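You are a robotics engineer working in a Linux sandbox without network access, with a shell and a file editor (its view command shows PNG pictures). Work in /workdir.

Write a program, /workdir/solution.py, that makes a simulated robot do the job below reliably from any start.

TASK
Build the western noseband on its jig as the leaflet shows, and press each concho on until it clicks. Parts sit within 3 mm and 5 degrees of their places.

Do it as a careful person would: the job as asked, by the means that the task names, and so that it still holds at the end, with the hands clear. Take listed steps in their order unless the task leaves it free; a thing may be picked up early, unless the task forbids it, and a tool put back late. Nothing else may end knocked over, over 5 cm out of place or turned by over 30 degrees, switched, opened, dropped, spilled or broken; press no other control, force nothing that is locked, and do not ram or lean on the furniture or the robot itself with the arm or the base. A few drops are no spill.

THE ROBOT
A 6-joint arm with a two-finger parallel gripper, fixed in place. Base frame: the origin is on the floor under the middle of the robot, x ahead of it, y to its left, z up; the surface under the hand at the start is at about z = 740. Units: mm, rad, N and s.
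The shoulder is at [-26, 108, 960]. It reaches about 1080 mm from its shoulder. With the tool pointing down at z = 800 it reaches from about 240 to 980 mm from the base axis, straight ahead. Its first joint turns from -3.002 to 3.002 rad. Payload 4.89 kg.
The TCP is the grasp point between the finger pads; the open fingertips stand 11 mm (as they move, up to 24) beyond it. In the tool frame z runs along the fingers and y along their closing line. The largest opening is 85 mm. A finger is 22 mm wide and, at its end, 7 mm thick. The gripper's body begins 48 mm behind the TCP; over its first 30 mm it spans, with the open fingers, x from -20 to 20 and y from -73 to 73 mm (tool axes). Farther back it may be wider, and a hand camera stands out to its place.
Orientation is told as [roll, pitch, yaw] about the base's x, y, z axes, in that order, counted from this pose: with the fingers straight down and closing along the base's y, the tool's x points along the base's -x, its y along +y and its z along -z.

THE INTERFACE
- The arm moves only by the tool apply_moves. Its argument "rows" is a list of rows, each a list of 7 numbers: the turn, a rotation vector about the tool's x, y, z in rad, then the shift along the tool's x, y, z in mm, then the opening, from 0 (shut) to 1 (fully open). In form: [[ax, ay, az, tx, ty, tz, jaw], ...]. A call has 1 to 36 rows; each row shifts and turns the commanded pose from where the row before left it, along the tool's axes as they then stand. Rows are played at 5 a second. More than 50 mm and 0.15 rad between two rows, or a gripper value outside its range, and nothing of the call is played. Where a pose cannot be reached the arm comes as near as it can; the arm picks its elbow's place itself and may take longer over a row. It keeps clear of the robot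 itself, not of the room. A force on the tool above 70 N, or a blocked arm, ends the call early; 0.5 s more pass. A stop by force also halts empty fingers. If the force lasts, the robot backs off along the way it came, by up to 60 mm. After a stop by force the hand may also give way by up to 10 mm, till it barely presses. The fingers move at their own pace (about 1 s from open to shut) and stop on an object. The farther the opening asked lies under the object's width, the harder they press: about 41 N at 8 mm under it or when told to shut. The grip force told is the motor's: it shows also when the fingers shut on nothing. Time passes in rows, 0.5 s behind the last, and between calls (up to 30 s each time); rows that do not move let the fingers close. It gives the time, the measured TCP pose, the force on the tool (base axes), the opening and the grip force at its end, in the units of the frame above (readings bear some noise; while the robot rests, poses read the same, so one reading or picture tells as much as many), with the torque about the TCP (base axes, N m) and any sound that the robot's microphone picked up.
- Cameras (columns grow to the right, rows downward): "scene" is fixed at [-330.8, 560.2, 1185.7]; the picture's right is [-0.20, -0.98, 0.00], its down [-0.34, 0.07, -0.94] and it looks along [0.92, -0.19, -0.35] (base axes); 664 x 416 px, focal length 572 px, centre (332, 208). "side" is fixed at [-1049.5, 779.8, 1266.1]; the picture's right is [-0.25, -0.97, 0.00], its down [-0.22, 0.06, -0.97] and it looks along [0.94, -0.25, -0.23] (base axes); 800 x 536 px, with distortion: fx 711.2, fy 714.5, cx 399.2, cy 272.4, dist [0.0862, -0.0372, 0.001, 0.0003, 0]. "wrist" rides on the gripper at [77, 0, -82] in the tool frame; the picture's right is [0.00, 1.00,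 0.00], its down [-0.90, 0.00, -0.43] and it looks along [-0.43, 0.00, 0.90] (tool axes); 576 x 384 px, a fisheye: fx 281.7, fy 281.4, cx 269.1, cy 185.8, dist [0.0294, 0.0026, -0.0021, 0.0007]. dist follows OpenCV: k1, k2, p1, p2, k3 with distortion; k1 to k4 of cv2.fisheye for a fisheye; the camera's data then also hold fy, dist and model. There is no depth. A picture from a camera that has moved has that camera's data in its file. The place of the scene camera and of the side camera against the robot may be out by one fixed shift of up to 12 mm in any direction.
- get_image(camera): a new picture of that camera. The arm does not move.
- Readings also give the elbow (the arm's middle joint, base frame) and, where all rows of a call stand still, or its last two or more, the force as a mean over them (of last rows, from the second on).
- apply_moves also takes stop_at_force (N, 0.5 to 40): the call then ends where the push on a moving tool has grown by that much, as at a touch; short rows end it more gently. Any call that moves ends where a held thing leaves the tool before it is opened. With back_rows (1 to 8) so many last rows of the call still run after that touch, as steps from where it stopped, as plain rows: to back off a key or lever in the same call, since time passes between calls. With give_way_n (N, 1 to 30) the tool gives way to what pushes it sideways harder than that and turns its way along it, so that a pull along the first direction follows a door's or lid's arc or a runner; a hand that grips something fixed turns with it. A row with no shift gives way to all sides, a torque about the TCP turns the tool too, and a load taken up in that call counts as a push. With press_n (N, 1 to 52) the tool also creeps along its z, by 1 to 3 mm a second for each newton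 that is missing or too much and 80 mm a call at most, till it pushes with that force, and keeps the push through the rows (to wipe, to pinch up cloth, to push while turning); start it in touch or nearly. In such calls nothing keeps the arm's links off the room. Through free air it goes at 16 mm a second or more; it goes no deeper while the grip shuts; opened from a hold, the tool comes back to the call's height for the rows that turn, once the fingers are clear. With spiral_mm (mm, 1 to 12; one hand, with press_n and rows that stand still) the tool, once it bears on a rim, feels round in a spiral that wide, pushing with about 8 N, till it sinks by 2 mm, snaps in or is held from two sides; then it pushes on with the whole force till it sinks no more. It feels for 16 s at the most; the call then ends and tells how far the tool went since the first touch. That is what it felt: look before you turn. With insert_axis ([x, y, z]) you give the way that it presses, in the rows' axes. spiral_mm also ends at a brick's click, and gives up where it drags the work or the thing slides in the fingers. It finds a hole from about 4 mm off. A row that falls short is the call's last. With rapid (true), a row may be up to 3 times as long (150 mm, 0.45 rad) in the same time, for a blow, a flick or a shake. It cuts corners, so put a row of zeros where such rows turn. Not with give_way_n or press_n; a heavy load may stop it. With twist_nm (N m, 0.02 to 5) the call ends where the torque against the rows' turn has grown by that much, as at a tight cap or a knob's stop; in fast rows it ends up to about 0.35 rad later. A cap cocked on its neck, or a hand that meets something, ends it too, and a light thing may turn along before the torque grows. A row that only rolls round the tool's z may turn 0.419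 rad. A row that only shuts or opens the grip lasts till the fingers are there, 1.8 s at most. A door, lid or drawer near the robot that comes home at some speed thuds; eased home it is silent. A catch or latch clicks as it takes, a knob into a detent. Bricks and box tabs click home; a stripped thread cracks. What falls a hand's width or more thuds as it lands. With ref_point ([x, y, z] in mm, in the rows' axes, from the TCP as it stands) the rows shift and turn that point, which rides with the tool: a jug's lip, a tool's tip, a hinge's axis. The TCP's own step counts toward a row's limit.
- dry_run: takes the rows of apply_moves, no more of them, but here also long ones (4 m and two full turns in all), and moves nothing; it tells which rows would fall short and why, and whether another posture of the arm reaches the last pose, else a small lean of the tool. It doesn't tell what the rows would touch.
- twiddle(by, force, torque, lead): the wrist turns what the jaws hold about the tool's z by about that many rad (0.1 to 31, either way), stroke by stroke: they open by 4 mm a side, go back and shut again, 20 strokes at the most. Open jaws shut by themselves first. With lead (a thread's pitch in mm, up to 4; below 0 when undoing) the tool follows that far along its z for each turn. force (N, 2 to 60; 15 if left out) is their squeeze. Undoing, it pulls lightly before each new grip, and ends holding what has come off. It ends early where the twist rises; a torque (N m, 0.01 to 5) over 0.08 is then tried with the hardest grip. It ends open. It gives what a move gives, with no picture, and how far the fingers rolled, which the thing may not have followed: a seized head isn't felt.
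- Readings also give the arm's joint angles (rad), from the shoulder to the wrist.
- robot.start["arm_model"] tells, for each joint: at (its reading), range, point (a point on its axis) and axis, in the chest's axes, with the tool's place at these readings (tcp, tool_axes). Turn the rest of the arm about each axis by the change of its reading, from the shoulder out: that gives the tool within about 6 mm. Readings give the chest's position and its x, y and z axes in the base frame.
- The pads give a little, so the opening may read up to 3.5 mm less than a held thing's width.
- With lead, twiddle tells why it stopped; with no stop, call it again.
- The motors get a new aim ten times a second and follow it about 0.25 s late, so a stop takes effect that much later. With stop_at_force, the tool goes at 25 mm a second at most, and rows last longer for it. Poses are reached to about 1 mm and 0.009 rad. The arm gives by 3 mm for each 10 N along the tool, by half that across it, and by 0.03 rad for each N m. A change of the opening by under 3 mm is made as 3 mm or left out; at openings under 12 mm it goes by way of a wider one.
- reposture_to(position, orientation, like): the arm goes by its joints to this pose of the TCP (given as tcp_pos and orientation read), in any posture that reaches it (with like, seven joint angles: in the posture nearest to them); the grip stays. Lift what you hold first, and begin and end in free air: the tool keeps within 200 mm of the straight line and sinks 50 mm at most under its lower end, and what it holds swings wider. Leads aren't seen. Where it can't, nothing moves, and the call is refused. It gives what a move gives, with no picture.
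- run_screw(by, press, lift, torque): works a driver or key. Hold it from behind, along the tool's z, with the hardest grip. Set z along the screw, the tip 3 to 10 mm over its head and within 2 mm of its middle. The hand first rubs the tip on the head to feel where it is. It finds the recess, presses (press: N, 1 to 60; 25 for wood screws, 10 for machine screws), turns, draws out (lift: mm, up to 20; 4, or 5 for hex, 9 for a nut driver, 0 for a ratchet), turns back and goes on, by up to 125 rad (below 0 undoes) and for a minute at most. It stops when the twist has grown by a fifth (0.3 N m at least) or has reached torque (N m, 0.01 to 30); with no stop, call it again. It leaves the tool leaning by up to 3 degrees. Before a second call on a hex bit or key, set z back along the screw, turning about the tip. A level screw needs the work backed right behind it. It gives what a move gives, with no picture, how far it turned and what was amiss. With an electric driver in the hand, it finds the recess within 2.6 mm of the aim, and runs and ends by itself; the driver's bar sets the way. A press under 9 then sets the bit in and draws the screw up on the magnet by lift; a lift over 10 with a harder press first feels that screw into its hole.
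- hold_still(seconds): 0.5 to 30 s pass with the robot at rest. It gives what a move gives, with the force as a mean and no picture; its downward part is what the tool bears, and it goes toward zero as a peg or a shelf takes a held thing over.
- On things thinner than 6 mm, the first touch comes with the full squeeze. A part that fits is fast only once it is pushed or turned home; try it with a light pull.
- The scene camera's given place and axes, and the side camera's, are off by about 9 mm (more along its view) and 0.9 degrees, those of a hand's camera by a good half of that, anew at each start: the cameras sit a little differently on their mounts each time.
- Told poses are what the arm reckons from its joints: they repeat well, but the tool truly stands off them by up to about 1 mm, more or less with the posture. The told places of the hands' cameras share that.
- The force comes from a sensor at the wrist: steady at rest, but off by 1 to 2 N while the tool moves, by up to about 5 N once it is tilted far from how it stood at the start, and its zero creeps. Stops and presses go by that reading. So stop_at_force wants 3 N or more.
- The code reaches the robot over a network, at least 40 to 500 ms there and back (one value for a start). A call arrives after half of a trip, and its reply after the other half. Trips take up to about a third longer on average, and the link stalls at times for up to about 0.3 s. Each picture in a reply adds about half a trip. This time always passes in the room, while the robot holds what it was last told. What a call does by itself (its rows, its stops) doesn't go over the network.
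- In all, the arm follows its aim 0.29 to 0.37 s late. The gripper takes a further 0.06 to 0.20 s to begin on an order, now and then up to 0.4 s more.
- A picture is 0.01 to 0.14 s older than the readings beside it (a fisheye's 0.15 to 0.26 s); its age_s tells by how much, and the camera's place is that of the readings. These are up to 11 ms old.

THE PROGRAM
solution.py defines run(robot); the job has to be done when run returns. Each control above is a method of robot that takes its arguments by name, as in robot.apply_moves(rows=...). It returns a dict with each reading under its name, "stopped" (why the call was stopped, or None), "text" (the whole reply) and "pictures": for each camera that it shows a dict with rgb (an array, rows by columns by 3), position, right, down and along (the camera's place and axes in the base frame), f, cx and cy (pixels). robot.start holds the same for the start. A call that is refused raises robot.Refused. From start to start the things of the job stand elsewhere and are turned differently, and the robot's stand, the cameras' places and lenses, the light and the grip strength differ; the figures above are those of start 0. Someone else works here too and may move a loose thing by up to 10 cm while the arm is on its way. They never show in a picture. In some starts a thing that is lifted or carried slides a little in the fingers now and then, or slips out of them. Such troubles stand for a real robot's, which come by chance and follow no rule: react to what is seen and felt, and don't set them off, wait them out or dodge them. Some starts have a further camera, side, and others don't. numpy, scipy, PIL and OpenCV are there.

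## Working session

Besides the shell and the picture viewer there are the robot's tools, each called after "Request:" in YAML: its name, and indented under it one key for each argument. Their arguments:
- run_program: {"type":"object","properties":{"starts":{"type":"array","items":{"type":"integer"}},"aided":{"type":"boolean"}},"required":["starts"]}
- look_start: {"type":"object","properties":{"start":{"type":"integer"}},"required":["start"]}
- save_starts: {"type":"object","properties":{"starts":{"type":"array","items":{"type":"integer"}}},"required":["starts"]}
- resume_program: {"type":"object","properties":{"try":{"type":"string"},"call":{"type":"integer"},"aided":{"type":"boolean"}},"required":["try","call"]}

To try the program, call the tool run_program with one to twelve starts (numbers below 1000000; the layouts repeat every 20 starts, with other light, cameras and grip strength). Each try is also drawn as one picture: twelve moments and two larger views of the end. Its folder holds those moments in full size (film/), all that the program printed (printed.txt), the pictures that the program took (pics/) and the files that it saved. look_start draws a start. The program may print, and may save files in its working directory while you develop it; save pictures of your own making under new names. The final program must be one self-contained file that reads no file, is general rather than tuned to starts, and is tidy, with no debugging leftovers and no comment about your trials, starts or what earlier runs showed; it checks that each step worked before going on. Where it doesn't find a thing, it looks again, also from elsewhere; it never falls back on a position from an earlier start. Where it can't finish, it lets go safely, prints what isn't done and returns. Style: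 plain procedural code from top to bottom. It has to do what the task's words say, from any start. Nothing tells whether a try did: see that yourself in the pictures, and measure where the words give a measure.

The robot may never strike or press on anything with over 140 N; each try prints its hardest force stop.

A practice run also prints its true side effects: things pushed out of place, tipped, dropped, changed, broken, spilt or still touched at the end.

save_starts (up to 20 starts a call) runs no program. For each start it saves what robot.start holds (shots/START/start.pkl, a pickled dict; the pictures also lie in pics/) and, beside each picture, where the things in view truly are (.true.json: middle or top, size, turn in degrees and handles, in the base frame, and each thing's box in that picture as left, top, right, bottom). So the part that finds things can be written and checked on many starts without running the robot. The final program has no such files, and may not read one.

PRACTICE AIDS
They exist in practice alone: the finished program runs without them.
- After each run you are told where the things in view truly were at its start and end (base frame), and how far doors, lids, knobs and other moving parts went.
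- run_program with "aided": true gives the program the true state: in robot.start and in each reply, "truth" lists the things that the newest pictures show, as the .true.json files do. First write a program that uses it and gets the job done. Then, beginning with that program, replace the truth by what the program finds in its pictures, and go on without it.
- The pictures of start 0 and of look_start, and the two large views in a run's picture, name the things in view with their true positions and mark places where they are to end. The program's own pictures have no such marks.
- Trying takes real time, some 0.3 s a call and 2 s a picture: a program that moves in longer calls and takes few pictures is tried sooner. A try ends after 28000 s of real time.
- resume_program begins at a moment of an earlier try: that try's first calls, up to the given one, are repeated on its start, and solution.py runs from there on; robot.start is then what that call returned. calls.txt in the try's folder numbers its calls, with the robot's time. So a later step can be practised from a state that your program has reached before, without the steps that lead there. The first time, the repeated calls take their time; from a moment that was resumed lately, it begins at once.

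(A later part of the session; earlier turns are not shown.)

```bash
cd /workdir && cat src/e_find.py
```

```text
# ---------------------------------------------------------------- finding the jig and the parts

WORK_CENTRE, WORK_REACH = (560.0, 420.0), 520.0
# The yaw, counted from straight away from the base, at which the wrist stays high when the hand lies low.
LOW_YAW = -1.8
# The share of a part's edges that has to show: more where other things look like it, less where its edges are faint.
LEAST_SUPPORT = {"black rosette": 0.55, "red rosette": 0.55, "star concho": 0.48, "silver concho": 0.48,
                 "dee clip": 0.46, "natural rosette": 0.33}
# The place along the jig that the tool points at, the tool's turn and pitch in degrees, and its distance.
CALIBRATION_VIEWS = ((0, 0, 0, 150), (0, -90, 0, 130), (0, -90, 20, 70), (0, 0, -20, 80), (0, 0, 25, 70),
                     (-110, 0, 0, 70), (110, 0, 0, 70), (0, 90, 0, 80), (0, 90, 0, 140))
job = SimpleNamespace()


def travel(position, rot=None, opening=None, rest=2):
    """Rises clear of everything on the bench, then goes to a place."""
    if arm.position[2] < job.bench + 66:
        move(np.r_[arm.position[:2], job.bench + 70], step=20)
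    move(position, rot, opening, rest=rest)


def look_at(point, yaw, height, opening=None):
    """A picture with the tool at a height over the bench, as nearly above a point as the arm reaches."""
    excess = max(0, apart(point, arm.pivot) - 930 + height / 4)
    travel(np.r_[point[:2], job.bench + height] - excess * flat(heading(point)), pointing(yaw), opening)
    return look()


def sweep(turn=0.0):
    """Pictures of the whole work area from well above it."""
    return [look_at(np.r_[arm.pivot, 0] + radius * flat(bearing), bearing, 200)
            for radius, bearings in ((560, (72, 50, 28, 6)), (780, (8, 26, 44, 62)))
            for bearing in np.radians(bearings) + turn]


def spot_jig(pics):
    found = spot("jig", pics, np.r_[WORK_CENTRE, job.bench + JIG_HEIGHT], WORK_REACH)
    return found[0][1] if found and found[0][0] > 0.55 else None


def calibrate(rough):
    """Finds how the hand camera really sits from several views of the jig. Returns the jig's pose, or None."""
    views = []
    for along, turn, pitch, distance in CALIBRATION_VIEWS:
        rot = pointing(heading(rough[0]) + np.radians(turn), np.radians(pitch))
        move(rough[0] + along * rough[1][:, 0] - distance * rot[:, 2], rot, rest=2)
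        pic = look()
        seen, support = fit_pose([pic], EMPTY_JIG, rough, [9, 9, 8, 0.015, 0.015, 0.04])
        if support[0] < 0.5:
            return None
        pixels, normals, shown = edges_in(pic, EMPTY_JIG, seen)
        shown &= sample(clear_view(pic), pixels[None])[0] > 0
        views.append((pic, EMPTY_JIG[shown, 0], pixels[shown], normals[shown]))
    jig_at = lambda guess: shifted(rough, np.r_[guess[:3], 0, 0, guess[3]])

    def misses(guess):
        position, rot = jig_at(guess)
        return np.concatenate([((project(pic, position + points @ rot.T, guess[4:]) - pixels) * normals).sum(1)
                               for pic, points, pixels, normals in views])

    guess = least_squares(misses, np.r_[0, 0, 0, 0, eye.error], x_scale="jac", loss="soft_l1").x
    pics = [view[0] for view in views]
    outline_at = lambda pic, change: edges_in(pic, EMPTY_JIG, jig_at(guess + change), (guess + change)[4:])
    change, support = match_edges(pics, [clear_view(pic) for pic in pics], outline_at,
                                  [1.5, 1.5, 1.5, 0.005, 1.5, 1.5, 1.5, 0.008, 0.008, 0.008])
    note("calibration", np.std(misses(guess)), (guess + change)[4:7], support)
    if support.min() < 0.6:
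        return None
    eye.error = (guess + change)[4:]
    return jig_at(guess + change)


def find_front():
    """Turns the jig's frame so that its y axis points away from the side with the label. Tells whether it could."""
    position, rot = job.jig
    rot = rot if rot[:, 1] @ flat(heading(position)) > 0 else rot @ turn_z(np.pi)
    pic = look_at(position - 70 * rot[:, 1], yaw_of(rot) + np.pi / 2, 85)
    if not jig_is_still(pic):
        return False
    along, down = np.meshgrid(np.arange(-120, 121, 1), np.arange(-13, -6))
    level = sample(pic.rgb.mean(2), project(pic, position + np.stack([along, 0 * along - 52, down], -1) @ rot.T))
    lettering = np.abs(level[:, 3:] - level[:, :-3]).mean(0)
    contrast = lettering[abs(along[0, 3:]) < 35].mean() / lettering[abs(along[0, 3:]) > 60].mean()
    note("front", contrast)
    job.jig = position, rot if contrast > 2 else rot @ turn_z(np.pi)
    return True


def over_jig(points, margin=0.0):
    """Which points lie above or below the jig's top, widened by a margin."""
    return (abs((points - job.jig[0]) @ job.jig[1])[..., :2] < JIG_TOP[2] + margin).all(-1)


def map_areas():
    """Marks where the hand may come low, clear of the leaflet; the bench's inner part; and the bare ground."""
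    grid = level_grid(np.r_[WORK_CENTRE, job.bench], WORK_REACH + 100, 5.0)
    bench, ground, white, _ = plan_view(job.pics, ("bench", "ground", "white"), grid)
    distance_to = lambda mask: 5 * cv2.distanceTransform(np.uint8(~mask), cv2.DIST_L2, 5)
    hull = lambda cells: cv2.fillConvexPoly(0 * bench, cv2.convexHull(np.int32(cells)[:, ::-1]), 1) > 0
    green = np.argwhere(cv2.blur(bench, (7, 7)) > 0.8)
    with_robot = hull(np.vstack([green, (arm.pivot - grid[0, 0, :2])[::-1] / 5]))
    patches = label(cv2.blur(white * hull(green) * ~over_jig(grid, 15), (11, 11)) > 0.3)[0]
    leaflet = np.argwhere(patches == 1 + np.bincount(patches.ravel(), minlength=2)[1:].argmax())
    free = (distance_to(hull(green)) < 20) & (distance_to(~with_robot) > 25)
    job.free_area = grid[over_jig(grid, 5) | (free & (distance_to(hull(leaflet)) > 10) if len(leaflet) else free)]
    depth = distance_to(~hull(green))
    job.inland = grid[depth >= min(100, depth.max())]
    job.bare_area = grid[cv2.blur(np.maximum(ground, over_jig(grid, 15)), (5, 5)) * ~over_jig(grid) > 0.9]


def nearest_in(area, position):
    return area[np.linalg.norm((area - position)[:, :2], axis=1).argmin()]


def lies_in(area, position):
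    return apart(nearest_in(area, position), position) < 5


def was_bare(position):
    """Whether no part lay at a place at first, so that only a fallen one can lie there."""
    return lies_in(job.bare_area, position) and not is_emptied(position)


def is_emptied(position):
    return any(apart(position, origin) < 18 for origin in job.emptied)


def without_jig(pics):
    """Copies of pictures in which the jig's top counts as ground, so that a grey part beside it stands out."""
    outline = np.linspace(JIG_TOP, np.roll(JIG_TOP, 1, 0), 6).reshape(-1, 2) * [1.01, 1.03]
    copies = []
    for pic in pics:
        corners = project(pic, job.jig[0] + outline @ job.jig[1][:, :2].T).round().astype(np.int32)
        top = cv2.fillConvexPoly(0 * clear_view(pic), cv2.convexHull(corners), 1) > 0
        colours = {colour: np.where(top, colour == "ground", colour_map(pic, colour))
                   for colour in ("ground", "grey", "white")}
        copies.append(SimpleNamespace(**dict(vars(pic), colours=colours)))
    return copies


def survey():
    """Looks over the bench, calibrates the camera and finds the jig."""
    for turn in (0.0, 0.1, -0.1, 0.0):
        job.pics, job.leads = sweep(turn), {}
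        balance_white(job.pics, np.r_[WORK_CENTRE, job.bench])
        rough = spot_jig(job.pics)
        job.jig = rough and calibrate(rough)
        if job.jig:
            job.bench = job.jig[0][2] - JIG_HEIGHT
            if find_front():
                map_areas()
                return
    raise Trouble("the jig was not found")


def jig_is_still(pic):
    """Tells whether the jig shows where it is known to stand, and follows it if it has only been nudged."""
    jig, support = fit_pose([pic], PARTS["jig"].edges, job.jig, [1.5, 1.5, 0, 0, 0, 0.008])
    shift, turn = relative(jig, job.jig)
    note("jig", shift, np.degrees(yaw_of(turn)), support)
    if support[0] < 0.55 or abs(shift[0]) > 3.6 or abs(shift[1]) + 112 * abs(yaw_of(turn)) > 2.0:
        return False
    job.jig = compose(job.jig, (0.25 * np.clip(shift, -1.2, 1.2), turn_z(0.25 * yaw_of(turn))))
    return True


def find_jig_again():
    for turn in (None, 0.0, 0.1):
        across = nearest_yaw(yaw_of(job.jig[1]) + np.pi / 2, np.pi, heading(job.jig[0]))
        pics = sweep(turn) if turn is not None else [look_at(job.jig[0] + shift * flat(across), across, 200, FULL_OPEN)
                                                     for shift in (-50, 50)]
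        rough = spot_jig(pics)
        if rough:
            rough = rough[0], turn_z(nearest_yaw(yaw_of(rough[1]), np.pi, yaw_of(job.jig[1])))
            pics = [look_at(rough[0] + shift * rough[1][:, 0], across, 130) for shift in (-70, 70)]
            jig, support = fit_pose(pics, PARTS["jig"].edges, rough, [4, 4, 0, 0, 0, 0.04])
            note("jig again", jig[0], np.degrees(yaw_of(jig[1])), support)
            if support.min() > 0.55:
                job.jig = jig
                return
    raise Trouble("the jig was moved and not found again")


def seat_of(step):
    outward = np.pi if step.name == "dee clip" and step.along < 0 else 0
    return compose(job.jig, (np.array([step.along, 0.0, step.height]), turn_z(outward)))


def is_built_in(name, position, within):
    """Whether what shows at a place is a fitted part of like colour, away from the seat that is being filled."""
    alike = [step for step in job.done if PARTS[step.name].colour == PARTS[name].colour and "strap" not in step.name]
    rings = [compose(seat_of(step), (DEE_MIDDLE, np.eye(3)))[0] for step in alike if step.name == "dee clip"]
    return (any(apart(seat_of(step)[0], position) < within for step in alike if step.along != job.step.along)
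            or any(apart(ring, position) < 17 for ring in rings))


def candidates(name, pics, centre, reach, on_ground, fallen):
    """The loose parts of a kind that seem to show in pictures taken from well above, as (score, rough pose).

    For a part that may have fallen, what shows on ground that was bare at first is likelier than an empty stand.
    A post that lies on its side covers so little that even a faint sign of it counts.
    """
    shape = PARTS[name]
    centre = np.r_[centre[:2], job.bench + (BOARD if name == "post" else STAND) + shape.height]
    masked = without_jig(pics) if shape.colour == "grey" else pics
    found = spot(name, masked, centre, reach)
    if shape.colour != "wood":
        found += [hit for pic in masked if shape.across is None for hit in spot(name, [pic], centre, reach)]
        found += [hit for surround in ("other", "anything") if not on_ground
                  for hit in spot(name, pics, centre + 8 * UP, reach, surround)]
        found = [(score * (1.7 if fallen and was_bare(pose[0]) else 1), pose) for score, pose in found]
    kept, within = [], 9 if job.strictness == 1 else 0
    for score, pose in sorted(found, key=lambda hit: -hit[0]):
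        is_new = all(apart(pose[0], other[0]) > shape.size + 8 for _, other in kept)
        if is_new and lies_in(job.free_area, pose[0]) and not is_built_in(name, pose[0], within):
            kept.append((score, pose))
    note("candidates", name, [(round(float(s), 2), *p[0][:2].astype(int).tolist()) for s, p in kept[:9]])
    share = 0.3 if fallen and name == "post" else 0.45
    return [hit for hit in kept[:12] if hit[0] > share * min(1, kept[0][0])]


def guesses(name, pics, rough, surround="other"):
    """Poses from which to start fitting a part that should lie level near a rough pose."""
    shape = PARTS[name]
    poses, top = [rough], rough[0] + shape.height * UP
    for _ in range(2):
        hits = [hit for pic in pics for hit in spot(name, [pic], top, 22, surround)[:1]]
        if len(hits) < len(pics):
            break
        top = triangulate(pics, [pose[0] + shape.height * UP for _, pose in hits])
        poses[1:] = [(top - shape.height * UP, max(hits, key=lambda hit: hit[0])[1][1] if shape.across else rough[1])]
    return poses


def best_fit(name, pics, starts):
    """The pose that suits the pictures best, and how well it does in the poorer of them."""
    shape = PARTS[name]
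    turn = 0.06 if shape.across else shape.period / 6
    twists = np.arange(3) * shape.period / 3 if shape.period and not shape.across else [0]
    fits = []
    for position, rot in starts:
        for lean in (0.0, min(0.12, 8 / shape.size)) if abs(rot[2, 2]) > 0.999 else (0.12,):
            for twist in twists:
                start = position, rot @ turn_z(twist)
                pose, support = fit_pose(pics, edges_of(name), start, [2, 2, 2, lean, lean, turn], rot)
                resting = lean == 0 or (name == "post" and abs(lean_of(pose[1]) - POST_LYING) < 0.1)
                fits.append((support.mean() + 0.08 * resting, support.min(), pose))
    _, support, pose = max(fits, key=lambda fit: fit[0])
    return pose, support


def fit_any_way(name, pics, rough):
    """The best pose of a part near a rough pose, and its support. If it does not lie level, other ways are tried."""
    shape = PARTS[name]
    masked = without_jig(pics) if shape.colour == "grey" and not over_jig(rough[0], -8) else pics
    if name == "post":
        return best_fit(name, pics, [rough] + spot_tumbled(name, pics, rough))
    pose, support = best_fit(name, pics, guesses(name, masked, rough))
    if support < 0.5:
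        starts = guesses(name, pics, pose, "anything") + guesses(name, pics, rough, "anything")
        pose, support = best_fit(name, pics, starts)
    if support < 0.5 and "concho" in name:
        return best_fit(name, pics, [pose] + spot_tumbled(name, masked, rough))
    unsure = support < 0.55 or ("strap" in name and lean_of(pose[1]) > 0.03)
    if unsure and max(colour_share(pic, name, pose) for pic in pics) > 0.3:
        top = guesses(name, masked, pose)[-1][0] + shape.height * UP
        damping = [1, max(1, shape.size / 45), 1]
        rots = [turn_z(twist_of(pose[1])) @ Rotation.from_rotvec(lean * flat(axis) / damping).as_matrix()
                for lean, count in ((0.25, 6), (0.55, 8), (0.85, 10)) for axis in np.arange(count) * 2 * np.pi / count]
        return best_fit(name, pics, [pose] + [(top - shape.height * rot[:, 2], rot) for rot in rots])
    return pose, support


def fit_on_edge(name, pics, rough):
    """The best pose of a flat part that stands on its edge near a rough pose, and its support."""
    starts = [start for lean in (1.2, np.pi / 2) for start in spot_on_edge(name, pics, rough, lean)
              if max(colour_share(pic, name, start) for pic in pics) > 0.3]
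    return best_fit(name, pics, starts) if starts else (rough, 0.0)


def strictness_for(name, pose):
    """A poorer sight will do where only a fallen part can lie, most of all for a concho that mirrors the ground."""
    if not (job.upset and was_bare(pose[0])):
        return job.strictness
    if "concho" in name and abs(pose[1][2, 2]) < 0.3:
        return 0.5
    return 0.72 if PARTS[name].colour in ("grey", "black") else job.strictness


def on_stand(name, pose):
    """Whether a part still rests on its stand, so that its height is known."""
    return (name != "post" and not job.upset and lean_of(pose[1]) < 0.04 and not over_jig(pose[0], 20)
            and abs(pose[0][2] - job.bench - STAND) < 3 + PARTS[name].size / 50)


def locate(name, pics, rough):
    """The pose of a part that shows near a rough pose in two pictures, or None."""
    pose, support = fit_any_way(name, pics, rough)
    if support < 0.5 and name != "post" and "strap" not in name:
        on_edge = fit_on_edge(name, pics, rough)
        pose, support = on_edge if on_edge[1] > max(support, 0.45) else (pose, support)
    colour = max(colour_share(pic, name, pose) for pic in pics)
    note("examine", name, pose and (pose[0], round(np.degrees(twist_of(pose[1])), 1), round(np.degrees(lean_of(pose[1])), 1)), support, colour)
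    strictness = strictness_for(name, pose)
    if min(support / LEAST_SUPPORT.get(name, 0.42), colour / 0.4) < strictness or is_built_in(name, pose[0], 5):
        return None
    body = body_of(name, pose)
    if (body[:, 2] < job.bench - 4 + (JIG_HEIGHT - 2) * over_jig(body, -3)).any():
        return None
    if name == "post":
        lookalike = guesses("brass concho", pics, (pose[0] + 6 * pose[1][:, 2] - 4 * UP, np.eye(3)))
        if best_fit("brass concho", pics, lookalike)[1] > max(support, 0.52):
            return None
    if on_stand(name, pose):
        level = np.r_[pose[0][:2], job.bench + STAND], turn_z(twist_of(pose[1]))
        pose = fit_pose(pics, edges_of(name), level, [1, 1, 0, 0, 0, 0.01])[0]
    return pose


def beside(yaw, position):
    """A yaw that gives a second view of a place, on the side that is easier for the wrist."""
    return yaw + np.radians(75) * (1 if wrap(heading(position) - yaw) > 0 else -1)


def examine(name, rough, yaws):
    """Looks at a part closely along two yaws. Returns its pose, or None if it is not there."""
    shape = PARTS[name]
    height, opening = (130, FULL_OPEN) if shape.size > 100 else (72, max(50, shape.width + 30))
    pics = [look_at(rough[0] - 35 * (name == "post") * flat(yaw), yaw, height, opening) for yaw in yaws]
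    return locate(name, pics, rough)


def leads_round(name, point):
    """Rough poses of a kind of part in new pictures of the surroundings of a point, the likeliest first."""
    pics = [look_at(point + shift * flat(heading(point)), heading(point), 190, FULL_OPEN) for shift in (-20, 60)]
    found = candidates(name, pics, point, 170, on_ground=not over_jig(point, 170), fallen=job.upset)
    found.sort(key=lambda hit: apart(hit[1][0], point) / 250 - hit[0])
    return [pose for _, pose in found[:5]]


def leads_all_over(name, on_ground, fallen):
    """Rough poses of a kind of part in the newest pictures of the whole work area."""
    found = [pose for _, pose in candidates(name, job.pics, WORK_CENTRE, WORK_REACH, on_ground, fallen)]
    return sorted(found, key=lambda pose: (is_emptied(pose[0]), -heading(pose[0]) * (name == "post")))


def leads(name, near):
    """Rough poses worth a close look: those round a place or known from before, then from new looks all over."""
    if near is not None:
        yield from leads_round(name, near)
    if name not in job.leads:
        job.leads[name] = leads_all_over(name, on_ground=True, fallen=False)
    known = job.leads[name]
    known.sort(key=lambda rough: is_emptied(rough[0]))
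    for rank in range(len(known)):
        rough = known.pop(0)
        yield rough
        if rank == 0:
            yield from leads_round(name, rough[0])
    for turn in (0.0, 0.1, -0.1):
        move(opening=FULL_OPEN)
        job.pics, job.leads, job.strictness, job.upset = sweep(turn), {}, 0.8 if turn else 1.0, True
        yield from leads_all_over(name, on_ground=not turn, fallen=True)


def find(step, near=None):
    """The pose of a loose part for a step."""
    for rough in leads(step.name, near):
        yaw = grip_yaw(step, rough)
        pose = examine(step.name, rough, (beside(yaw, rough[0]), yaw))
        if pose:
            if on_stand(step.name, pose) or not lies_in(job.bare_area, pose[0]):
                job.emptied.append(pose[0])
            return pose
    raise Trouble(f"no {step.name} was found")


def clear_spot():
    """A place on a board or the bench where a part can be set down with the hand lying low beside it."""
    bearings = heading(job.jig[0]) + np.array([-0.3, 0.0, 0.3, 0.6])
    pics = [look_at(np.r_[arm.pivot, 0] + 620 * flat(bearing), bearing, 200, FULL_OPEN) for bearing in bearings]
    grid = level_grid(np.r_[job.jig[0][:2], job.bench + BOARD / 2], 500, 4.0)
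    bench, wood, _ = plan_view(pics, ("bench", "wood"), grid) > 0.5
    for score, pose in spot("natural rosette", pics, np.r_[job.jig[0][:2], job.bench + STAND + 3], 500):
        wood &= (score < 0.55) | (np.linalg.norm(grid - pose[0], axis=-1) > 35)
    room = lambda mask: 4 * cv2.distanceTransform(cv2.medianBlur(mask.astype(np.uint8), 3), cv2.DIST_L2, 5)
    east, north = np.moveaxis(grid[..., :2] - arm.pivot, -1, 0)
    back = np.arctan2(north, east) + LOW_YAW
    cells = (grid[..., :2] - grid[0, 0, :2]) / 4
    under_hand = [sample(room(bench | wood), cells + far / 4 * np.dstack([np.cos(back), np.sin(back)]))
                  for far in (60, 100, 140, 180)]
    score = np.minimum(np.maximum(room(bench), room(wood)), np.min(under_hand, 0) + 10 + 15 * wood)
    score[abs(np.hypot(east, north) - 600) > 90] = 0
    index = np.unravel_index(score.argmax(), score.shape)
    note("clear spot", grid[index], score[index], wood[index])
    job.bare_area = np.vstack([job.bare_area, *level_grid(grid[index], 25, 5.0)])
    return np.r_[grid[index][:2], job.bench + BOARD * wood[index]]
```

```bash
cd /workdir && cat src/f_handle.py
```

```text
# ---------------------------------------------------------------- picking and placing

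# Other ways to try when a grip is blocked: a turn for a round part, a shift along the part for the rest.
GRIP_VARIANTS = ((0, 0), (-1.5, 9), (0.8, -9), (-0.8, 17), (0.4, -17), (-1.15, 0))
# From this distance on, the arm can hardly point straight down.
FAR = 905.0


def grip_yaw(step, pose, variant=0):
    """The tool's yaw for picking a part that suits both the place where it lies and the place where it goes."""
    shape, here, yaw, seat = PARTS[step.name], heading(pose[0]), twist_of(pose[1]), seat_of(step)
    if shape.across is None:
        wanted = lean_way(pose[1]) + np.pi if lean_of(pose[1]) > (0.3 if step.name == "post" else 0.14) else here
        return nearest_yaw(yaw + shape.period / 2, shape.period, wanted + GRIP_VARIANTS[variant][0])
    turn = wrap(yaw_of(seat[1]) - yaw, shape.period)
    options = [yaw + (-1) ** variant * shape.across + side for side in (np.pi / 2, -np.pi / 2)]
    return min(options, key=lambda option: wrap(option - here) ** 2 + 2 * wrap(option + turn - heading(seat[0])) ** 2)


def square_to(pose, yaw, most_roll):
    """The tool's axes along a yaw, as square to a leaning part as the bench leaves room for."""
    limit = np.sin([FALLEN, most_roll])
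    lean = np.clip(pose[1][:, 2] @ turn_z(yaw)[:, :2], -limit, limit)
    return turn_z(yaw) @ swing(np.r_[lean, np.sqrt(1 - lean @ lean)]) @ HAND_DOWN


def grip_on(step, pose, variant):
    """Where the fingertips go for one way of gripping a part, and the tool's axes."""
    shape, rot = PARTS[step.name], square_to(pose, grip_yaw(step, pose, variant), 0.27)
    if step.name == "post":
        return pose[0] + 8 * pose[1][:, 2] - 5 * rot[:, 0], rot
    shift = 0 if shape.across is None else GRIP_VARIANTS[variant][1] * min(1, shape.size / 100)
    return pose[0] + pose[1] @ [shape.grip_x, 0, 0 if "concho" in step.name else -2.3] + shift * rot[:, 0], rot


def in_the_way(tips, rot, width):
    """How many points of the jig, and of what is built on it, the open fingers would meet."""
    points = np.vstack([body_of("jig", job.jig)] + [body_of(step.name, seat_of(step)) for step in job.done])
    along, across, depth = ((points - tips) @ rot).T
    return np.sum((abs(along) < 13) & (abs(abs(across) - width / 2 - 7) < 9) & (depth < -3.8))


def within_reach(tips, rot):
    """The tool's axes, pitched no more than the arm needs to get its fingertips to a place."""
    if apart(tips, arm.pivot) < FAR - 35:
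        return rot
    outward = flat(heading(tips))
    for pitch in np.sign(rot[:, 0] @ outward) * np.radians([0, 4, 8, 12, 16, 20, 25, 30, 35]):
        pitched = rot @ Rotation.from_euler("y", pitch).as_matrix()
        if reachable(tips + 4 * outward + 50 * UP, pitched):
            return pitched
    raise Mishap("the part lies too far off for this grip")


def outline_in_hand(name, grip):
    """Points round a held part in the tool's frame, to keep it out of the search for other things."""
    shape = PARTS[name]
    outline = cv2.convexHull(shape.outline.astype(np.float32))[:, 0]
    outline = outline[::max(1, len(outline) // 24)]
    outline = outline + 2 * np.sign(outline)
    return np.vstack([grip[0] + np.c_[outline, np.full(len(outline), z)] @ grip[1].T for z in (-1, shape.height + 1)])


def grasp(name, pose, tips, rot, margin, deeper=0.0, slack=3.5, span=None):
    """Shuts the fingers with their tips at a place and lifts. Returns the part's pose in the tool's frame.

    The tips go so much deeper if nothing stops them, and may be stopped short by slack.
    With span, the part's extent between the fingers, it may turn in them as they shut.
    """
    width, give = (span, 8 if "strap" in name else span - 2.5) if span else (PARTS[name].width, 3.5)
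    goal = tips - finger_reach(width) * rot[:, 2]
    above = goal - (18.5 + slack) * rot[:, 2]
    travel(np.r_[above[:2], max(above[2], job.bench + 70)], rot, width + 2 * margin, rest=0)
    if feel_down(above, 20, 4, 0) is not None:
        raise Mishap("something is in the way of the fingers")
    settle(above, 0.8, 1)
    short = feel_down(goal - deeper * UP, 5, 4, deeper + slack)
    if short is None:
        settle(goal - deeper * UP, 0.6, 2)
    elif short > deeper + slack:
        raise Mishap("something is in the way of the fingers")
    elif deeper:
        move(arm.position + 0.5 * UP, rest=1)
    move(opening=width - give - 6 if width - give > 18 else 0)
    note("gripped", name, brief(), goal, short)
    if not -give < arm.reading["gripper_width"] - width < 2.5:
        release(margin)
        raise Mishap("the fingers missed the part")
    grip = relative(pose, measured())
    grip[0][1] -= (grip[0] + grip[1] @ [PARTS[name].grip_x, 0, 10 * (name == "post")])[1]
    arm.load, arm.origin = [outline_in_hand(name, grip)], (arm.position, arm.rot)
    arm.least_width = max(2, 0.75 * arm.reading["gripper_width"] - 1.5)
    move(arm.position + 14 * UP, opening=0, step=7)
    return grip


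def pick(step, pose):
    """Takes a part that lies about level."""
    variants = np.roll(np.arange(len(GRIP_VARIANTS)), -job.blocked)
    ways = [grip_on(step, pose, variant) for variant in variants]
    tips, rot = min(ways, key=lambda way: in_the_way(*way, PARTS[step.name].width) + round(10 * abs(way[1][2, 1])))
    rot = within_reach(tips, rot)
    if step.name == "post":
        tips[2] = max(tips[2], job.bench + BOARD + 1.5)
        return grasp(step.name, pose, tips, rot, 9)
    deeper = 0 if on_stand(step.name, pose) else 7 if "strap" in step.name else 2
    return grasp(step.name, pose, tips, rot, 7, deeper)


def pick_fallen_post(pose):
    """Takes a post by its shank, clear of the flange, with its tip toward the camera."""
    position, axis, ahead = pose[0], pose[1][:, 2], flat(lean_way(pose[1]))
    flange = FLANGE @ pose[1].T
    lowest = min(flange[:, 2].min(), 20 * axis[2] - 0.7)
    level = max(min(7 * axis[2], 16 * axis[2]) - 2.5, lowest)
    edge = (flange[flange[:, 2] > level - 2] @ ahead).max(initial=-20) + 1.5
    tips = position + level * UP + max(edge + 11, 12 * axis @ ahead) * ahead
    return grasp("post", pose, tips, pointing(lean_way(pose[1]) + np.pi), 5, deeper=4 * (level == lowest))


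def pick_fallen_concho(name, pose):
    """Takes a concho across its rim, with its face toward the camera as far as the bench allows."""
    middle = pose[0] + 2.75 * pose[1][:, 2]
    ground = (pose[0] + solids_of(name)[0][0] @ pose[1].T)[:, 2].min()
    if lean_of(pose[1]) < np.radians(160):
        tips = np.r_[middle[:2], max(middle[2] - 4, ground + 1)]
        return grasp(name, pose, tips, pointing(lean_way(pose[1]) + np.pi), 6)
    yaw = heading(middle) + GRIP_VARIANTS[job.blocked % len(GRIP_VARIANTS)][0]
    tips = np.r_[middle[:2], ground + 5.5] + 6.5 * flat(yaw)
    return grasp(name, pose, tips, pointing(yaw, np.radians(-30)), 6, deeper=4)


def release(margin):
    arm.load = []
    move(opening=arm.reading["gripper_width"] + 2 * margin, rest=1)


def carry(position, rot):
    """Lifts the held part till its lowest point is as high as it will be on arrival, then takes it there.

    A long way leads in from the bench's edge first, so that the part is carried over the bench.
    """
    dip = max(0, (arm.load[0] @ rot[2]).min() - (arm.load[0] @ arm.rot[2]).min())
    move(np.r_[arm.position[:2], max(position[2] + dip, arm.position[2])], step=15)
    inland = nearest_in(job.inland, arm.position)
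    if apart(inland, arm.position) > 20 and apart(position, arm.position) > 40 + apart(inland, arm.position):
        move(np.r_[inland[:2], arm.position[2]], step=22)
    move(position, rot, step=22, rest=2)


def put_back():
    """Sets the held part down where it was taken from."""
    position, rot = arm.origin
    carry(np.r_[position[:2], max(arm.position[2], job.bench + 75)], rot)
    feel_down(position - 10 * UP, 5, 4, 14)
    release(6)


def set_aside(grip, pitch):
    """Sets the held part down in the clear, with the hand pitched that far. Returns about where it lies."""
    yaw = heading(job.spot) + LOW_YAW * (pitch > 0)
    carry(job.spot + (50 + finger_reach(0)) * UP, pointing(yaw))
    rot = pointing(yaw, pitch)
    goal = job.spot - rot @ grip[0] * [1, 1, 0] - (arm.load[0] @ rot[2]).min() * UP
    move(goal + 25 * UP, rot, step=10, rest=1)
    feel_down(goal - 15 * UP, 3, 4, 21)
    note("stand", measured()[0] - goal, arm.reading["force"])
    release(6 if arm.reading["gripper_width"] < 10 else 3)
    move(arm.position - 20 * rot[:, 2] + 25 * UP, step=10)
    move(np.r_[arm.position[:2], job.bench + 85], pointing(yaw + 0.8))
    return job.spot, np.eye(3)


def topple(name, pose):
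    """Pushes a flat part that stands on its edge back toward where it lay at first, so that it lands face up.

    Returns about where it lies.
    """
    inside = lambda point: apart(nearest_in(job.bare_area, point), point)
    way = max((flat(lean_way(pose[1]) + turn) for turn in (0, np.pi)), key=lambda way: inside(pose[0] + 15 * way))
    top = body_of(name, pose)[:, 2].max()
    start = np.r_[pose[0][:2], max(top - 10, pose[0][2] + 4) + finger_reach(0)] - 22 * way
    yaw = nearest_yaw(lean_way(pose[1]), np.pi / 2, heading(start))
    travel(start + 40 * UP, within_reach(start - finger_reach(0) * UP, pointing(yaw)), opening=0)
    feel_down(start, 5, 4, 0)
    move(arm.position + 34 * way, step=4, rest=1, touch=5)
    return pose[0] + 10 * way - 8 * UP, np.eye(3)


def turn_up(step, pose):
    """Takes a part that has fallen over, turns it toward upright and sets it down. Returns about where it lies."""
    if lean_of(pose[1]) > ON_EDGE and step.name != "post" and "concho" not in step.name:
        return topple(step.name, pose)
    job.spot = clear_spot() if job.spot is None else job.spot
    if step.name == "post":
        grip = pick_fallen_post(pose)
    else:
        grip = pick_fallen_concho(step.name, pose) if "concho" in step.name else pick(step, pose)
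    face = grip[1][:, 2]
    return set_aside(grip, np.clip(nearest_yaw(np.arctan2(face[0], -face[2]), 2 * np.pi, 1.0) - 0.3, 0, np.radians(68)))


def clutter(pics, points):
    """The share of some points on the bench or a board at which the pictures show something other than bare ground."""
    colour = "bench" if points[0, 2] < job.bench + BOARD / 2 else "ground"
    bare = np.array([sample(colour_map(pic, colour), project(pic, points)[None]) for pic in pics])
    shown = np.array([sample(clear_view(pic), project(pic, points)[None]) for pic in pics])
    return 1 - (bare * shown).sum() / max(shown.sum(), 1)


def look_all_round(step, pose):
    height = 90 + PARTS[step.name].size
    return [look_at(pose[0], heading(pose[0]) + turn, height, FULL_OPEN) for turn in (-2.2, -0.7, 0.7, 2.2)]


def hindrance(pics, lowest, tips, rot, span):
    """How badly a grip on a part suits: by what stands where the open fingers come down, and by its distance."""
    finger = np.array([[x, y + span / 2, 0] for x in np.arange(-12, 13, 2) for y in np.arange(3, 15, 2)])
    feet = tips + np.vstack([finger, -finger]) @ rot.T
    feet[:, 2] = job.bench + (BOARD if lowest > job.bench + BOARD - 2.5 else 0)
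    crowding = 40 * clutter(pics, feet) if lowest < job.bench + JIG_HEIGHT - 3 else 0
    return crowding + in_the_way(tips, rot, span) + max(0, apart(tips, arm.pivot) - FAR) / 2 + span / 20


def pull_clear(step, pose):
    """Moves a small part that lies too close to something else for its usual grip. Returns about where it lies."""
    pics, body, middle = look_all_round(step, pose), body_of(step.name, pose), pose[0] + 3 * pose[1][:, 2]
    lowest = body[:, 2].min()
    middle[2] = max(job.bench + (BOARD if lowest > job.bench + BOARD - 2.5 else 0), lowest - 2.3)
    ways = []
    for rot in map(pointing, heading(middle) + np.radians(np.arange(-90, 90, 10))):
        along, across, depth = ((body - middle) @ rot).T
        span, askew = np.ptp(across), 12 * abs(pose[1][:, 2] @ rot[:, 1]) * ("rosette" in step.name)
        for shift in (0, 4, -4, 7.5, -7.5):
            tips = middle + rot @ [shift, (across.min() + across.max()) / 2, 0]
            slack = max(3.5, -depth[abs(along - shift) < 11].min() - 5)
            ways.append((hindrance(pics, lowest, tips, rot, span) + askew + abs(shift) / 3.75, tips, rot, slack, span))
    _, tips, rot, slack, span = sorted(ways, key=lambda way: way[0])[job.blocked // 3 * 5 % len(ways)]
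    note("roomy", _, round(np.degrees(yaw_of(rot @ HAND_DOWN))), slack, span)
    job.spot = clear_spot() if job.spot is None else job.spot
    grip = grasp(step.name, pose, tips, within_reach(tips, rot), 4, 3, slack, span)
    job.blocked += 1
    return set_aside(grip, 0)


def drag_strap(step, pose):
    """Takes a strap where it is narrow and drags it sideways into the clear. Returns about where it lies."""
    pics, outline, lowest = look_all_round(step, pose), PARTS[step.name].outline, body_of(step.name, pose)[:, 2].min()
    yaw = nearest_yaw(twist_of(pose[1]), np.pi, heading(pose[0]))
    rot, ways = square_to(pose, yaw, FALLEN), []
    for shift in (80, -80, 100, -100, 122, -122):
        tips, span = pose[0] + pose[1] @ [shift, 0, -2.3], 2 * outline[abs(outline[:, 0] - shift) < 13, 1].max()
        ways.append((hindrance(pics, lowest, tips, rot, span) + abs(shift) / 30, tips, span))
    _, tips, span = sorted(ways, key=lambda way: way[0])[job.blocked * 2 // 3 % len(ways)]
    line = np.r_[pose[0][:2], job.bench] + np.arange(-60, 61, 3)[:, None] * flat(yaw)

    def crowding(far, side):
        band = lambda start: np.vstack([line + across * side for across in range(start, far + 51, 5)])
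        too_far = apart(pose[0] + far * side, arm.pivot) > FAR
        return clutter(pics, band(45)) + 6 * over_jig(band(far - 50)).mean() + 2 * too_far + far / 300

    far, side = min(((far, flat(yaw + turn)) for far in (35, 60) for turn in (np.pi / 2, -np.pi / 2)),
                    key=lambda way: crowding(*way))
    note("drag", [round(w[0], 1) for w in ways], span, far * side)
    grasp(step.name, pose, tips, within_reach(tips, rot), 4, 3, 5, span)
    job.blocked += 1
    move(arm.position + far * side, step=7)
    feel_down(arm.position - 25 * UP, 5, 4, 25)
    release(4)
    return pose[0] + 0.8 * far * side, turn_z(twist_of(pose[1]))


def lies_awkwardly(step, pose):
    """Whether a part leans too much for its usual grip. A strap with one edge on the ground does so early."""
    rolled = "strap" in step.name and abs(pose[1][2, 1]) > 0.14 and not over_jig(pose[0], -22)
    return lean_of(pose[1]) > FALLEN or (rolled and job.blocked % 3 == 0)


def tool_at(pose, grip, period, wanted):
    """The tool's pose that gives a held part a pose, as near a wanted yaw as the part's symmetry allows."""
    rot = pose[1] @ grip[1].T
    yaw = twist_of(rot @ HAND_DOWN)
    rot = turn_z(nearest_yaw(yaw, period, wanted) - yaw) @ rot
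    return pose[0] - rot @ grip[0], rot


def tool_for(step, grip):
    """The tool's pose that puts a held part on its seat, at the handiest yaw."""
    position, rot = seat_of(step)
    wanted = heading(position) if step.name == "post" else nearest_yaw(yaw_of(rot), np.pi, heading(position))
    if "strap" in step.name:
        wanted = 0.75 * attitude(arm.position, arm.rot)[2] + 0.25 * heading(position)
    return tool_at((position, rot), grip, PARTS[step.name].period, wanted)


def check_grip(name, pic, grip):
    """Measures how a part sits in the fingers now; a slide or a pivot is believed only where it fits clearly better."""
    tool, turn = tool_pose(pic), 0.04 if PARTS[name].period else 0
    spreads = [1, 0.3, 0.6, 0.005, 0.015, turn], [4.5, 0.4, 4, 0.005, 0.015, turn], [4.5, 0.4, 4, 0.02, 0.15, 2 * turn]
    fits = [fit_pose([pic], edges_of(name), compose(tool, grip), spread, tool[1], past_load=False)
            for spread in spreads]
    best = np.argmax([support[0] - doubt for (_, support), doubt in zip(fits, (0, 0.12, 0.2))])
    new = relative(fits[best][0], tool)
    note("in hand", best, new[0] - grip[0], np.degrees(Rotation.from_matrix(new[1] @ grip[1].T).as_rotvec()), np.array([f[1][0] for f in fits]))
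    if fits[best][1][0] < 0.3 or new[0][2] < grip[0][2] - 4 or lean_of(new[1] @ grip[1].T) > FALLEN:
        raise Mishap("the part has slid too far in the fingers")
    return new


def hover_over(step, grip):
    """Carries a part to just above its seat and makes sure of the jig and of the grip. Returns the grip."""
    goal, rot = tool_for(step, grip)
    over = goal + (27 - step.height) * UP
    if "strap" in step.name and apart(over, arm.position) > 20:
        unturned = turn_z(attitude(arm.position, arm.rot)[2] - attitude(over, rot)[2]) @ rot
        carry(over - 60 * flat(heading(over)), unturned)
        move(rot=rot)
    carry(over, rot)
    pic = look()
    if not jig_is_still(pic):
        raise Mishap("the jig was moved")
    return check_grip(step.name, pic, grip)


def lower_onto(step, goal, rot, offsets):
    """Lowers a held part into its pocket or over its post, at each offset in turn. Tells whether it got there."""
    entry = 5.5 if step.name == "post" else 19.5 - step.height
    enough = 2.0 if step.name == "post" else max(3.6, 14 - step.height)
    for along, across in offsets:
        aim = goal + rot @ [along, across, 0]
        move(aim + entry * UP, rot, step=10, rest=1)
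        settle(aim + entry * UP)
        short = feel_down(aim - 5 * UP, 4, 7, 5 + min(enough, 4.5))
        note("down", (measured()[0] - goal) @ rot)
        if short is None or short < 5 + enough:
            return True
    return False


def place(step, grip):
    """Brings a held part to its seat and lets go of it there."""
    for offsets in ([(0, 0)], [(0, 0), (1.5, 0), (-1.5, 0)], [(0, 1.3), (0, -1.3), (3, 0), (-3, 0)]):
        if lower_onto(step, *tool_for(step, hover_over(step, grip)), offsets):
            release(7)
            return
    raise Mishap("the part does not go onto its seat")


def press_home(seat):
    """Presses a concho that sits on its post with the shut fingers, till it clicks or is all the way down."""
    home = seat[0] + (PARTS["star concho"].height + finger_reach(0)) * UP
    travel(home + 25 * UP, pointing(heading(home)), opening=0)
    move(home + 9 * UP, step=10, rest=1)
    settle(home + 9 * UP, 0.6, 2)
    for force in (20, 35):
        if not arm.clicked:
            move(home - 16 * UP, step=4, touch=force)
            note("press home", force, measured()[0] - home, arm.clicked)
    arm.clicked |= measured()[0][2] < home[2] + 0.8


def is_seated(step, pose):
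    shift, turn = relative(pose, seat_of(step))
    twist = wrap(twist_of(turn), PARTS[step.name].period) if PARTS[step.name].period else 0
    most_twist = np.radians(2.5 if "concho" in step.name else 3.5)
    most_lean = np.radians(12 if "concho" in step.name else 8 if "rosette" in step.name else 4)
    if np.hypot(*shift[:2]) < 9: note("seated?", shift, np.degrees(twist), np.degrees(lean_of(turn)))
    return (np.hypot(*shift[:2]) < 2.2 and abs(shift[2]) < (2 if step.name == "post" else 4.8)
            and abs(twist) < most_twist and lean_of(turn) < most_lean)
```

```bash
cd /workdir && cat src/g_job.py; cat devhead.py; cat tfalse.py tedge.py t243.py replay.py
```

```text
# ---------------------------------------------------------------- the job

def look_again(step, expected):
    yaw = attitude(arm.position, arm.rot)[2]
    return examine(step.name, expected, (yaw, beside(yaw, expected[0])))


def look_across_jig(along, height):
    position, rot = job.jig
    across = nearest_yaw(yaw_of(rot) + np.pi / 2, np.pi, heading(position))
    return look_at(position + along * rot[:, 0] + 10 * flat(across), across, height, FULL_OPEN)


def posts_show():
    """Whether every post stands out against the black strap."""
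    pic = look_across_jig(0, 110)
    shanks = np.array([seat_of(step)[0] + np.arange(10, 18)[:, None] * UP for step in STEPS if step.name == "post"])
    note("posts", sample(colour_map(pic, "black") * clear_view(pic), project(pic, shanks)).mean(1))
    return sample(colour_map(pic, "black") * clear_view(pic), project(pic, shanks)).mean(1).max() < 0.55


def fit_part(step, again=False):
    """Carries out one step of the leaflet; again, if its part has been on its seat before.

    Returns False if the black strap had to go back to where it was found, as something is wrong with the posts.
    """
    job.step, job.blocked, job.spot, job.strictness, arm.clicked = step, 0, None, 1.0, False
    pose, near = (look_again(step, seat_of(step)), seat_of(step)[0]) if again else (None, None)
    is_concho, on_loose_posts, misfits = "concho" in step.name, step.name == "black strap", 0
    for attempt in range(30):
        job.upset = again or attempt > 0
        try:
            if arm.load:
                misfits += 1
                put_back()
                find_jig_again()
            pose = pose or find(step, near)
            home, near, seat = job.homes.setdefault(step, pose), pose[0], seat_of(step)
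            seated = is_seated(step, pose)
            if is_concho and arm.clicked and apart(near, seat[0]) < 3:
                return True
            if seated and is_concho:
                press_home(seat)
                pose = look_again(step, seat)
            elif seated and (not on_loose_posts or posts_show()):
                return True
            elif job.blocked % 3 == 2 or lies_awkwardly(step, pose):
                rearrange = drag_strap if "strap" in step.name else pull_clear if job.blocked % 3 == 2 else turn_up
                expected = rearrange(step, pose)
                near, pose = expected[0], look_again(step, expected)
            elif on_loose_posts and (seated or misfits >= 2):
                arm.origin = tool_at(home, pick(step, pose), np.pi, heading(home[0]))
                put_back()
                job.leads[step.name] = [home]
                return False
            else:
                place(step, pick(step, pose))
                near, pose, misfits = seat[0], look_again(step, seat), misfits + 1
        except Mishap as mishap:
            print(f"{step.name}: {mishap}")
            note("MISHAP", mishap)
            pose, job.shaken = None, True
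            if arm.lost is not None:
                near, arm.lost = arm.lost, None
                move(opening=PARTS[step.name].width + 14, rest=1)
            elif not arm.load:
                job.blocked += 1
    raise Trouble(f"the {step.name} could not be fitted")


def doubtful_parts():
    """Looks over the jig. Returns the steps whose parts lie loose and uppermost but do not show on their seats."""
    for _ in range(2):
        pics = [look_across_jig(along, 100) for along in (-75, 0, 75)]
        if jig_is_still(pics[1]):
            break
        find_jig_again()
    doubtful = []
    uppermost = {step.along: step for step in sorted(job.done, key=STEPS.index)}
    for step in (step for step in uppermost.values() if "concho" not in step.name):
        pic, turn = pics[1 + np.sign(step.along)], 0.08 if PARTS[step.name].period else 0
        pose, support = fit_pose([pic], edges_of(step.name), seat_of(step), [0.7, 0.7, 0.7, 0, 0, turn])
        note("check", step.name, support, colour_share(pic, step.name, pose))
        if support[0] < 0.35 or colour_share(pic, step.name, pose) < 0.4 or not is_seated(step, pose):
            doubtful.append(step)
    return doubtful


def check_layer():
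    """Fits again what has moved since it was placed, before the next layer covers it."""
    for _ in range(2):
        doubtful = doubtful_parts()
        if not doubtful:
            job.shaken = False
            return
        job.done = [step for step in job.done if step not in doubtful]
        for step in doubtful:
            note("----", step)
            fit_part(step, again=True)
            job.done.append(step)


def stray_on_jig():
    """A small piece of leather that a falling strap has flung onto the jig, as (step, pose), or None."""
    light = {step.name: step for step in STEPS if "rosette" in step.name or step.name == "diamond"}.values()
    pic = look_across_jig(0, 130)
    hits = [(score, step, rough) for step in light for surround in ("other", "anything")
            for score, rough in spot(step.name, [pic], job.jig[0] + 7 * UP, 150, surround) if over_jig(rough[0], -8)]
    score, step, rough = max(hits, key=lambda hit: hit[0], default=(0, None, None))
    note("stray?", score, step)
    pose = score > 0.62 and look_again(step, rough)
    return (step, pose) if pose else None


def clear_jig():
    """Takes stray parts off the jig. Tells whether there were none."""
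    for attempt in range(6):
        stray = stray_on_jig()
        if not stray:
            return attempt == 0
        job.step, job.blocked, job.spot = stray[0], attempt, None
        try:
            turn_up(*stray)
        except Mishap as mishap:
            print(f"{stray[0].name}: {mishap}")
            arm.lost = None
            if arm.load:
                put_back()
    raise Trouble("a stray part stays on the jig")


def fit_strap(step):
    """Fits a strap, with the posts standing and nothing else on the jig."""
    fitted = False
    for _ in range(5):
        if step.name == "black strap" and not fitted:
            clear_jig()
            check_layer()
        fitted = fit_part(step, again=fitted)
        if fitted and clear_jig():
            return
    raise Trouble(f"the {step.name} does not go onto the posts")


def square_dee(step):
    """Brings a dee clip back into line, if its concho has turned it, by shutting the fingers on it."""
    (position, axes), shape = seat_of(step), PARTS[step.name]
    yaw = nearest_yaw(yaw_of(axes), np.pi, heading(position))
    edges = shape.edges[np.linalg.norm(shape.edges[:, 0, :2], axis=1) > PARTS["brass concho"].size + 1]
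    for _ in range(3):
        pics = [look_at(position, view, 72, 55) for view in (beside(yaw, position), yaw)]
        pose, support = fit_pose(pics, edges, (position, axes), [0.7, 0.7, 0.7, 0, 0, 0.15])
        note("dee twist", np.degrees(yaw_of(axes.T @ pose[1])), support)
        if support.min() < 0.4 or abs(yaw_of(axes.T @ pose[1])) < np.radians(3):
            return
        goal = pose[0] + 8 * axes[:, 0] + (1 + finger_reach(shape.width)) * UP
        move(goal + 22 * UP, opening=shape.width + 16, rest=1)
        settle(goal + 22 * UP)
        if (feel_down(goal, 5, 4, 2) or 0) < 2:
            move(opening=shape.width - 5)
            release(6)
    raise Trouble("a dee clip stays out of line")


def build():
    for step in STEPS:
        if step.name in ("natural rosette", "star concho") or ("concho" in step.name and job.shaken):
            check_layer()
        note("----", step); mark()
        if "strap" in step.name:
            fit_strap(step)
        else:
            fit_part(step)
        job.done.append(step)
    for step in STEPS:
        if step.name == "dee clip":
            square_dee(step)


def withdraw():
    """Sets down whatever is still held and lifts the hand clear."""
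    for _ in range(3):
        try:
            if arm.load:
                put_back()
            travel(np.r_[arm.position[:2], job.bench + 200])
            return
        except (Mishap, arm.robot.Refused) as trouble:
            print(f"While withdrawing: {trouble}")


def run(robot):
    wake(robot)
    job.bench, job.done, job.emptied, job.homes = BENCH_Z, [], [], {}
    job.upset = job.shaken = False
    try:
        survey()
        build()
        print("The noseband is complete.")
    except (Trouble, Mishap, robot.Refused) as trouble:
        print(f"Stopped: {trouble}. Not done:", ", ".join(step.name for step in STEPS if step not in job.done))
    withdraw()

# ======== dev only
import pickle, time
np.set_printoptions(linewidth=250, suppress=True, precision=2)
_log = open("notes.txt", "w"); _pics = []; _calls = [0]
def note(*a):
    s = " ".join(f"{x:.2f}" if isinstance(x, (float, np.floating)) else str(x) for x in a)
    _log.write(f"[{_calls[0]}] {s}\n"); _log.flush()
_STD = ('t','tcp_pos','orientation','force','wrist_torque','gripper_width','grasp_force','joint angles','elbow','chest position','chest axes',"joints allow a turn about the tool's z of",'mean force')
def brief(r=None):
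    r = r or arm.reading
    return f"{np.array(r['tcp_pos']) + arm.bias} o{r['orientation']} F{r['force']} w{r['gripper_width']}/{r['grasp_force']}"
class Spy:
    def __init__(self, robot): self._r = robot; self.start = robot.start; self.Refused = robot.Refused
    def __getattr__(self, name):
        def f(**kw):
            r = getattr(self._r, name)(**kw); _calls[0] += 1
            if name == "get_image":
                c = dict(r["pictures"][kw["camera"]]); c["rgb"] = cv2.imencode(".png", c["rgb"])[1]
                _pics.append((_calls[0], c, {k: v for k, v in arm.reading.items() if k != "pictures"}))
            elif name != "dry_run":
                ex = [l for l in r["text"].split("\n") if l.split(":")[0] not in _STD]
                if ex: note("   !", brief(r), [e[:170] for e in ex])
            return r
        return f
def dump():
    pickle.dump((_pics, vars(eye)), open("log.pkl", "wb"))
    pickle.dump(_states, open("states.pkl", "wb"))
_states = {}
def mark():
    _states[_calls[0]] = pickle.dumps((vars(eye), {k: (len(v) if k == "done" else v) for k, v in vars(job).items() if k not in ("pics", "step", "first_pics", "homes")}, {k: v for k, v in vars(arm).items() if k not in ("robot", "reading")}))
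def restore(robot, run, call):
    wake(robot); _calls[0] = call
    e, j, a = pickle.loads(pickle.load(open(f"/workdir/runs/{run}/states.pkl", "rb"))[call])
    vars(eye).update(e); vars(job).update(j); vars(arm).update(a); job.done = STEPS[:job.done]; job.homes = {}

from replay import *
import cv2
from multiprocessing import Pool
S = module(sys.argv[1]); run, first = sys.argv[2], int(sys.argv[3]); names = sys.argv[4:]
state(S, run); cv2.setNumThreads(1)
ns = [n for n in numbers(run) if n >= first]
tool = {}
for n in ns:
    d = json.load(open(f'/workdir/runs/{run}/pics/{n:03d}_wrist.json')); d['rgb'] = np.zeros((4, 4, 3)); tool[n] = S.tool_pose(S.read_picture(d, 85))[0]
pairs, k = [], 0
while k < len(ns) - 1:
    a, b = ns[k:k + 2]
    if abs(tool[a][2] - S.job.bench - 72) < 4 and np.linalg.norm(tool[a] - tool[b]) < 6: pairs.append((a, b)); k += 1
    k += 1
def one(job):
    (a, b), name = job
    pics = [S.read_picture(data(run, n), 56) for n in (a, b)]
    rough = np.r_[tool[b][:2], S.job.bench + S.STAND], np.eye(3)
    pose, support = S.fit_on_edge(name, pics, rough)
    return support, f'{a} {name} rough {rough[0][:2].round()} {brief(S, pose)} sup {support:.2f} col {max(S.colour_share(p, name, pose) for p in pics):.2f} around {[round(float(S.colour_around(p, name, pose)), 2) for p in pics]}'
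with Pool(2) as pool: out = pool.map(one, [(p, n) for p in pairs for n in names])
print(len(out), 'tests'); print('\n'.join(t for s, t in sorted(out, reverse=True)[:12]))
from replay import *
import time
S = module(sys.argv[1])
def test(run, name, pairs, opening):
    state(S, run)
    for a, b in pairs:
        pics = [S.read_picture(data(run, n), opening) for n in (a, b)]
        rough = np.r_[S.tool_pose(pics[1])[0][:2], S.job.bench + S.STAND], np.eye(3)
        t = time.time(); starts = S.spot_on_edge(name, pics, rough, np.pi/2) + S.spot_on_edge(name, pics, rough, 1.2); t = time.time() - t
        pose, support = S.best_fit(name, pics, starts)
        print(a, 'rough', rough[0].round()[:2], 'start', brief(S, starts[0]), '->', brief(S, pose), f'sup {support:.2f} col {max(S.colour_share(p, name, pose) for p in pics):.2f} {t:.1f}s')
test('057_start243', 'silver concho', ((622, 624), (631, 633), (648, 650), (720, 722), (724, 726), (749, 751), (792, 794)), 54.4)
test('057_start239', 'diamond', ((318, 320), (345, 347), (386, 388)), 74.3)
from replay import *
S = module(sys.argv[1]); run = '057_start243'; state(S, run)
print(S.job.jig[0], S.eye.error)
S.job.done = S.STEPS[:17]; S.job.step = S.STEPS[17]; S.job.upset = True; S.job.strictness = 1.0
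name = 'silver concho'
for a, b in ((622, 624), (631, 633), (648, 650), (720, 722), (724, 726), (749, 751), (792, 794), (813, 815), (876, 878)):
    pics = [S.read_picture(data(run, n), 54.4) for n in (a, b)]
    rough = np.r_[S.tool_pose(pics[1])[0][:2], S.job.bench + S.STAND], np.eye(3)
    pose, support = S.fit_any_way(name, pics, rough)
    print(a, 'rough', rough[0].round(), brief(S, pose), f'sup {support:.2f} col {max(S.colour_share(p, name, pose) for p in pics):.2f} strict {S.strictness_for(name, pose)}', 'ACCEPT' if S.locate(name, pics, rough) else '')
"""Offline helpers: load a build, replay a run's survey from its saved pictures, load pictures by number."""
import sys, os, glob, json, pickle, importlib.util, numpy as np
from PIL import Image
np.set_printoptions(precision=2, suppress=True)
def module(path):
    spec = importlib.util.spec_from_file_location('sol', path); S = importlib.util.module_from_spec(spec); sys.modules['sol'] = S; spec.loader.exec_module(S); return S
def data(run, n):
    d = json.load(open(f'/workdir/runs/{run}/pics/{n:03d}_wrist.json')); d['rgb'] = np.array(Image.open(f'/workdir/runs/{run}/pics/{n:03d}_wrist.png').convert('RGB')); return d
def numbers(run):
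    return sorted(int(p.split('/')[-1].split('_')[0]) for p in glob.glob(f'/workdir/runs/{run}/pics/*wrist.png'))
def state(S, run):
    f = f'/workdir/v/state_{run}.pkl'
    S.arm.pivot = np.array([-26., 108.])
    if not os.path.exists(f):
        ns = [n for n in numbers(run) if n > 0]
        if len(ns) != open(f'/workdir/runs/{run}/calls.txt').read().count('get_image'): ns = ns[len(ns) - open(f'/workdir/runs/{run}/calls.txt').read().count('get_image'):]
        it = iter(ns); keep = S.move, S.look, S.look_at
        S.move = lambda *a, **k: False
        S.look = lambda: S.read_picture(data(run, next(it)), 85)
        S.look_at = lambda *a, **k: S.look()
        S.eye.error, S.eye.cast = np.zeros(6), None
        S.job.bench, S.job.done, S.job.emptied, S.job.homes = S.BENCH_Z, [], [], {}
        S.job.upset = S.job.shaken = False
        S.survey(); S.move, S.look, S.look_at = keep
        pickle.dump((vars(S.eye), {k: v for k, v in vars(S.job).items() if k != 'pics'}), open(f, 'wb'))
    e, j = pickle.load(open(f, 'rb')); vars(S.eye).update(e); vars(S.job).update(j)
def brief(S, pose):
    return None if pose is None else f'{pose[0].round(1)} lean {np.degrees(S.lean_of(pose[1])):.0f} way {np.degrees(S.lean_way(pose[1])):.0f}'
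```

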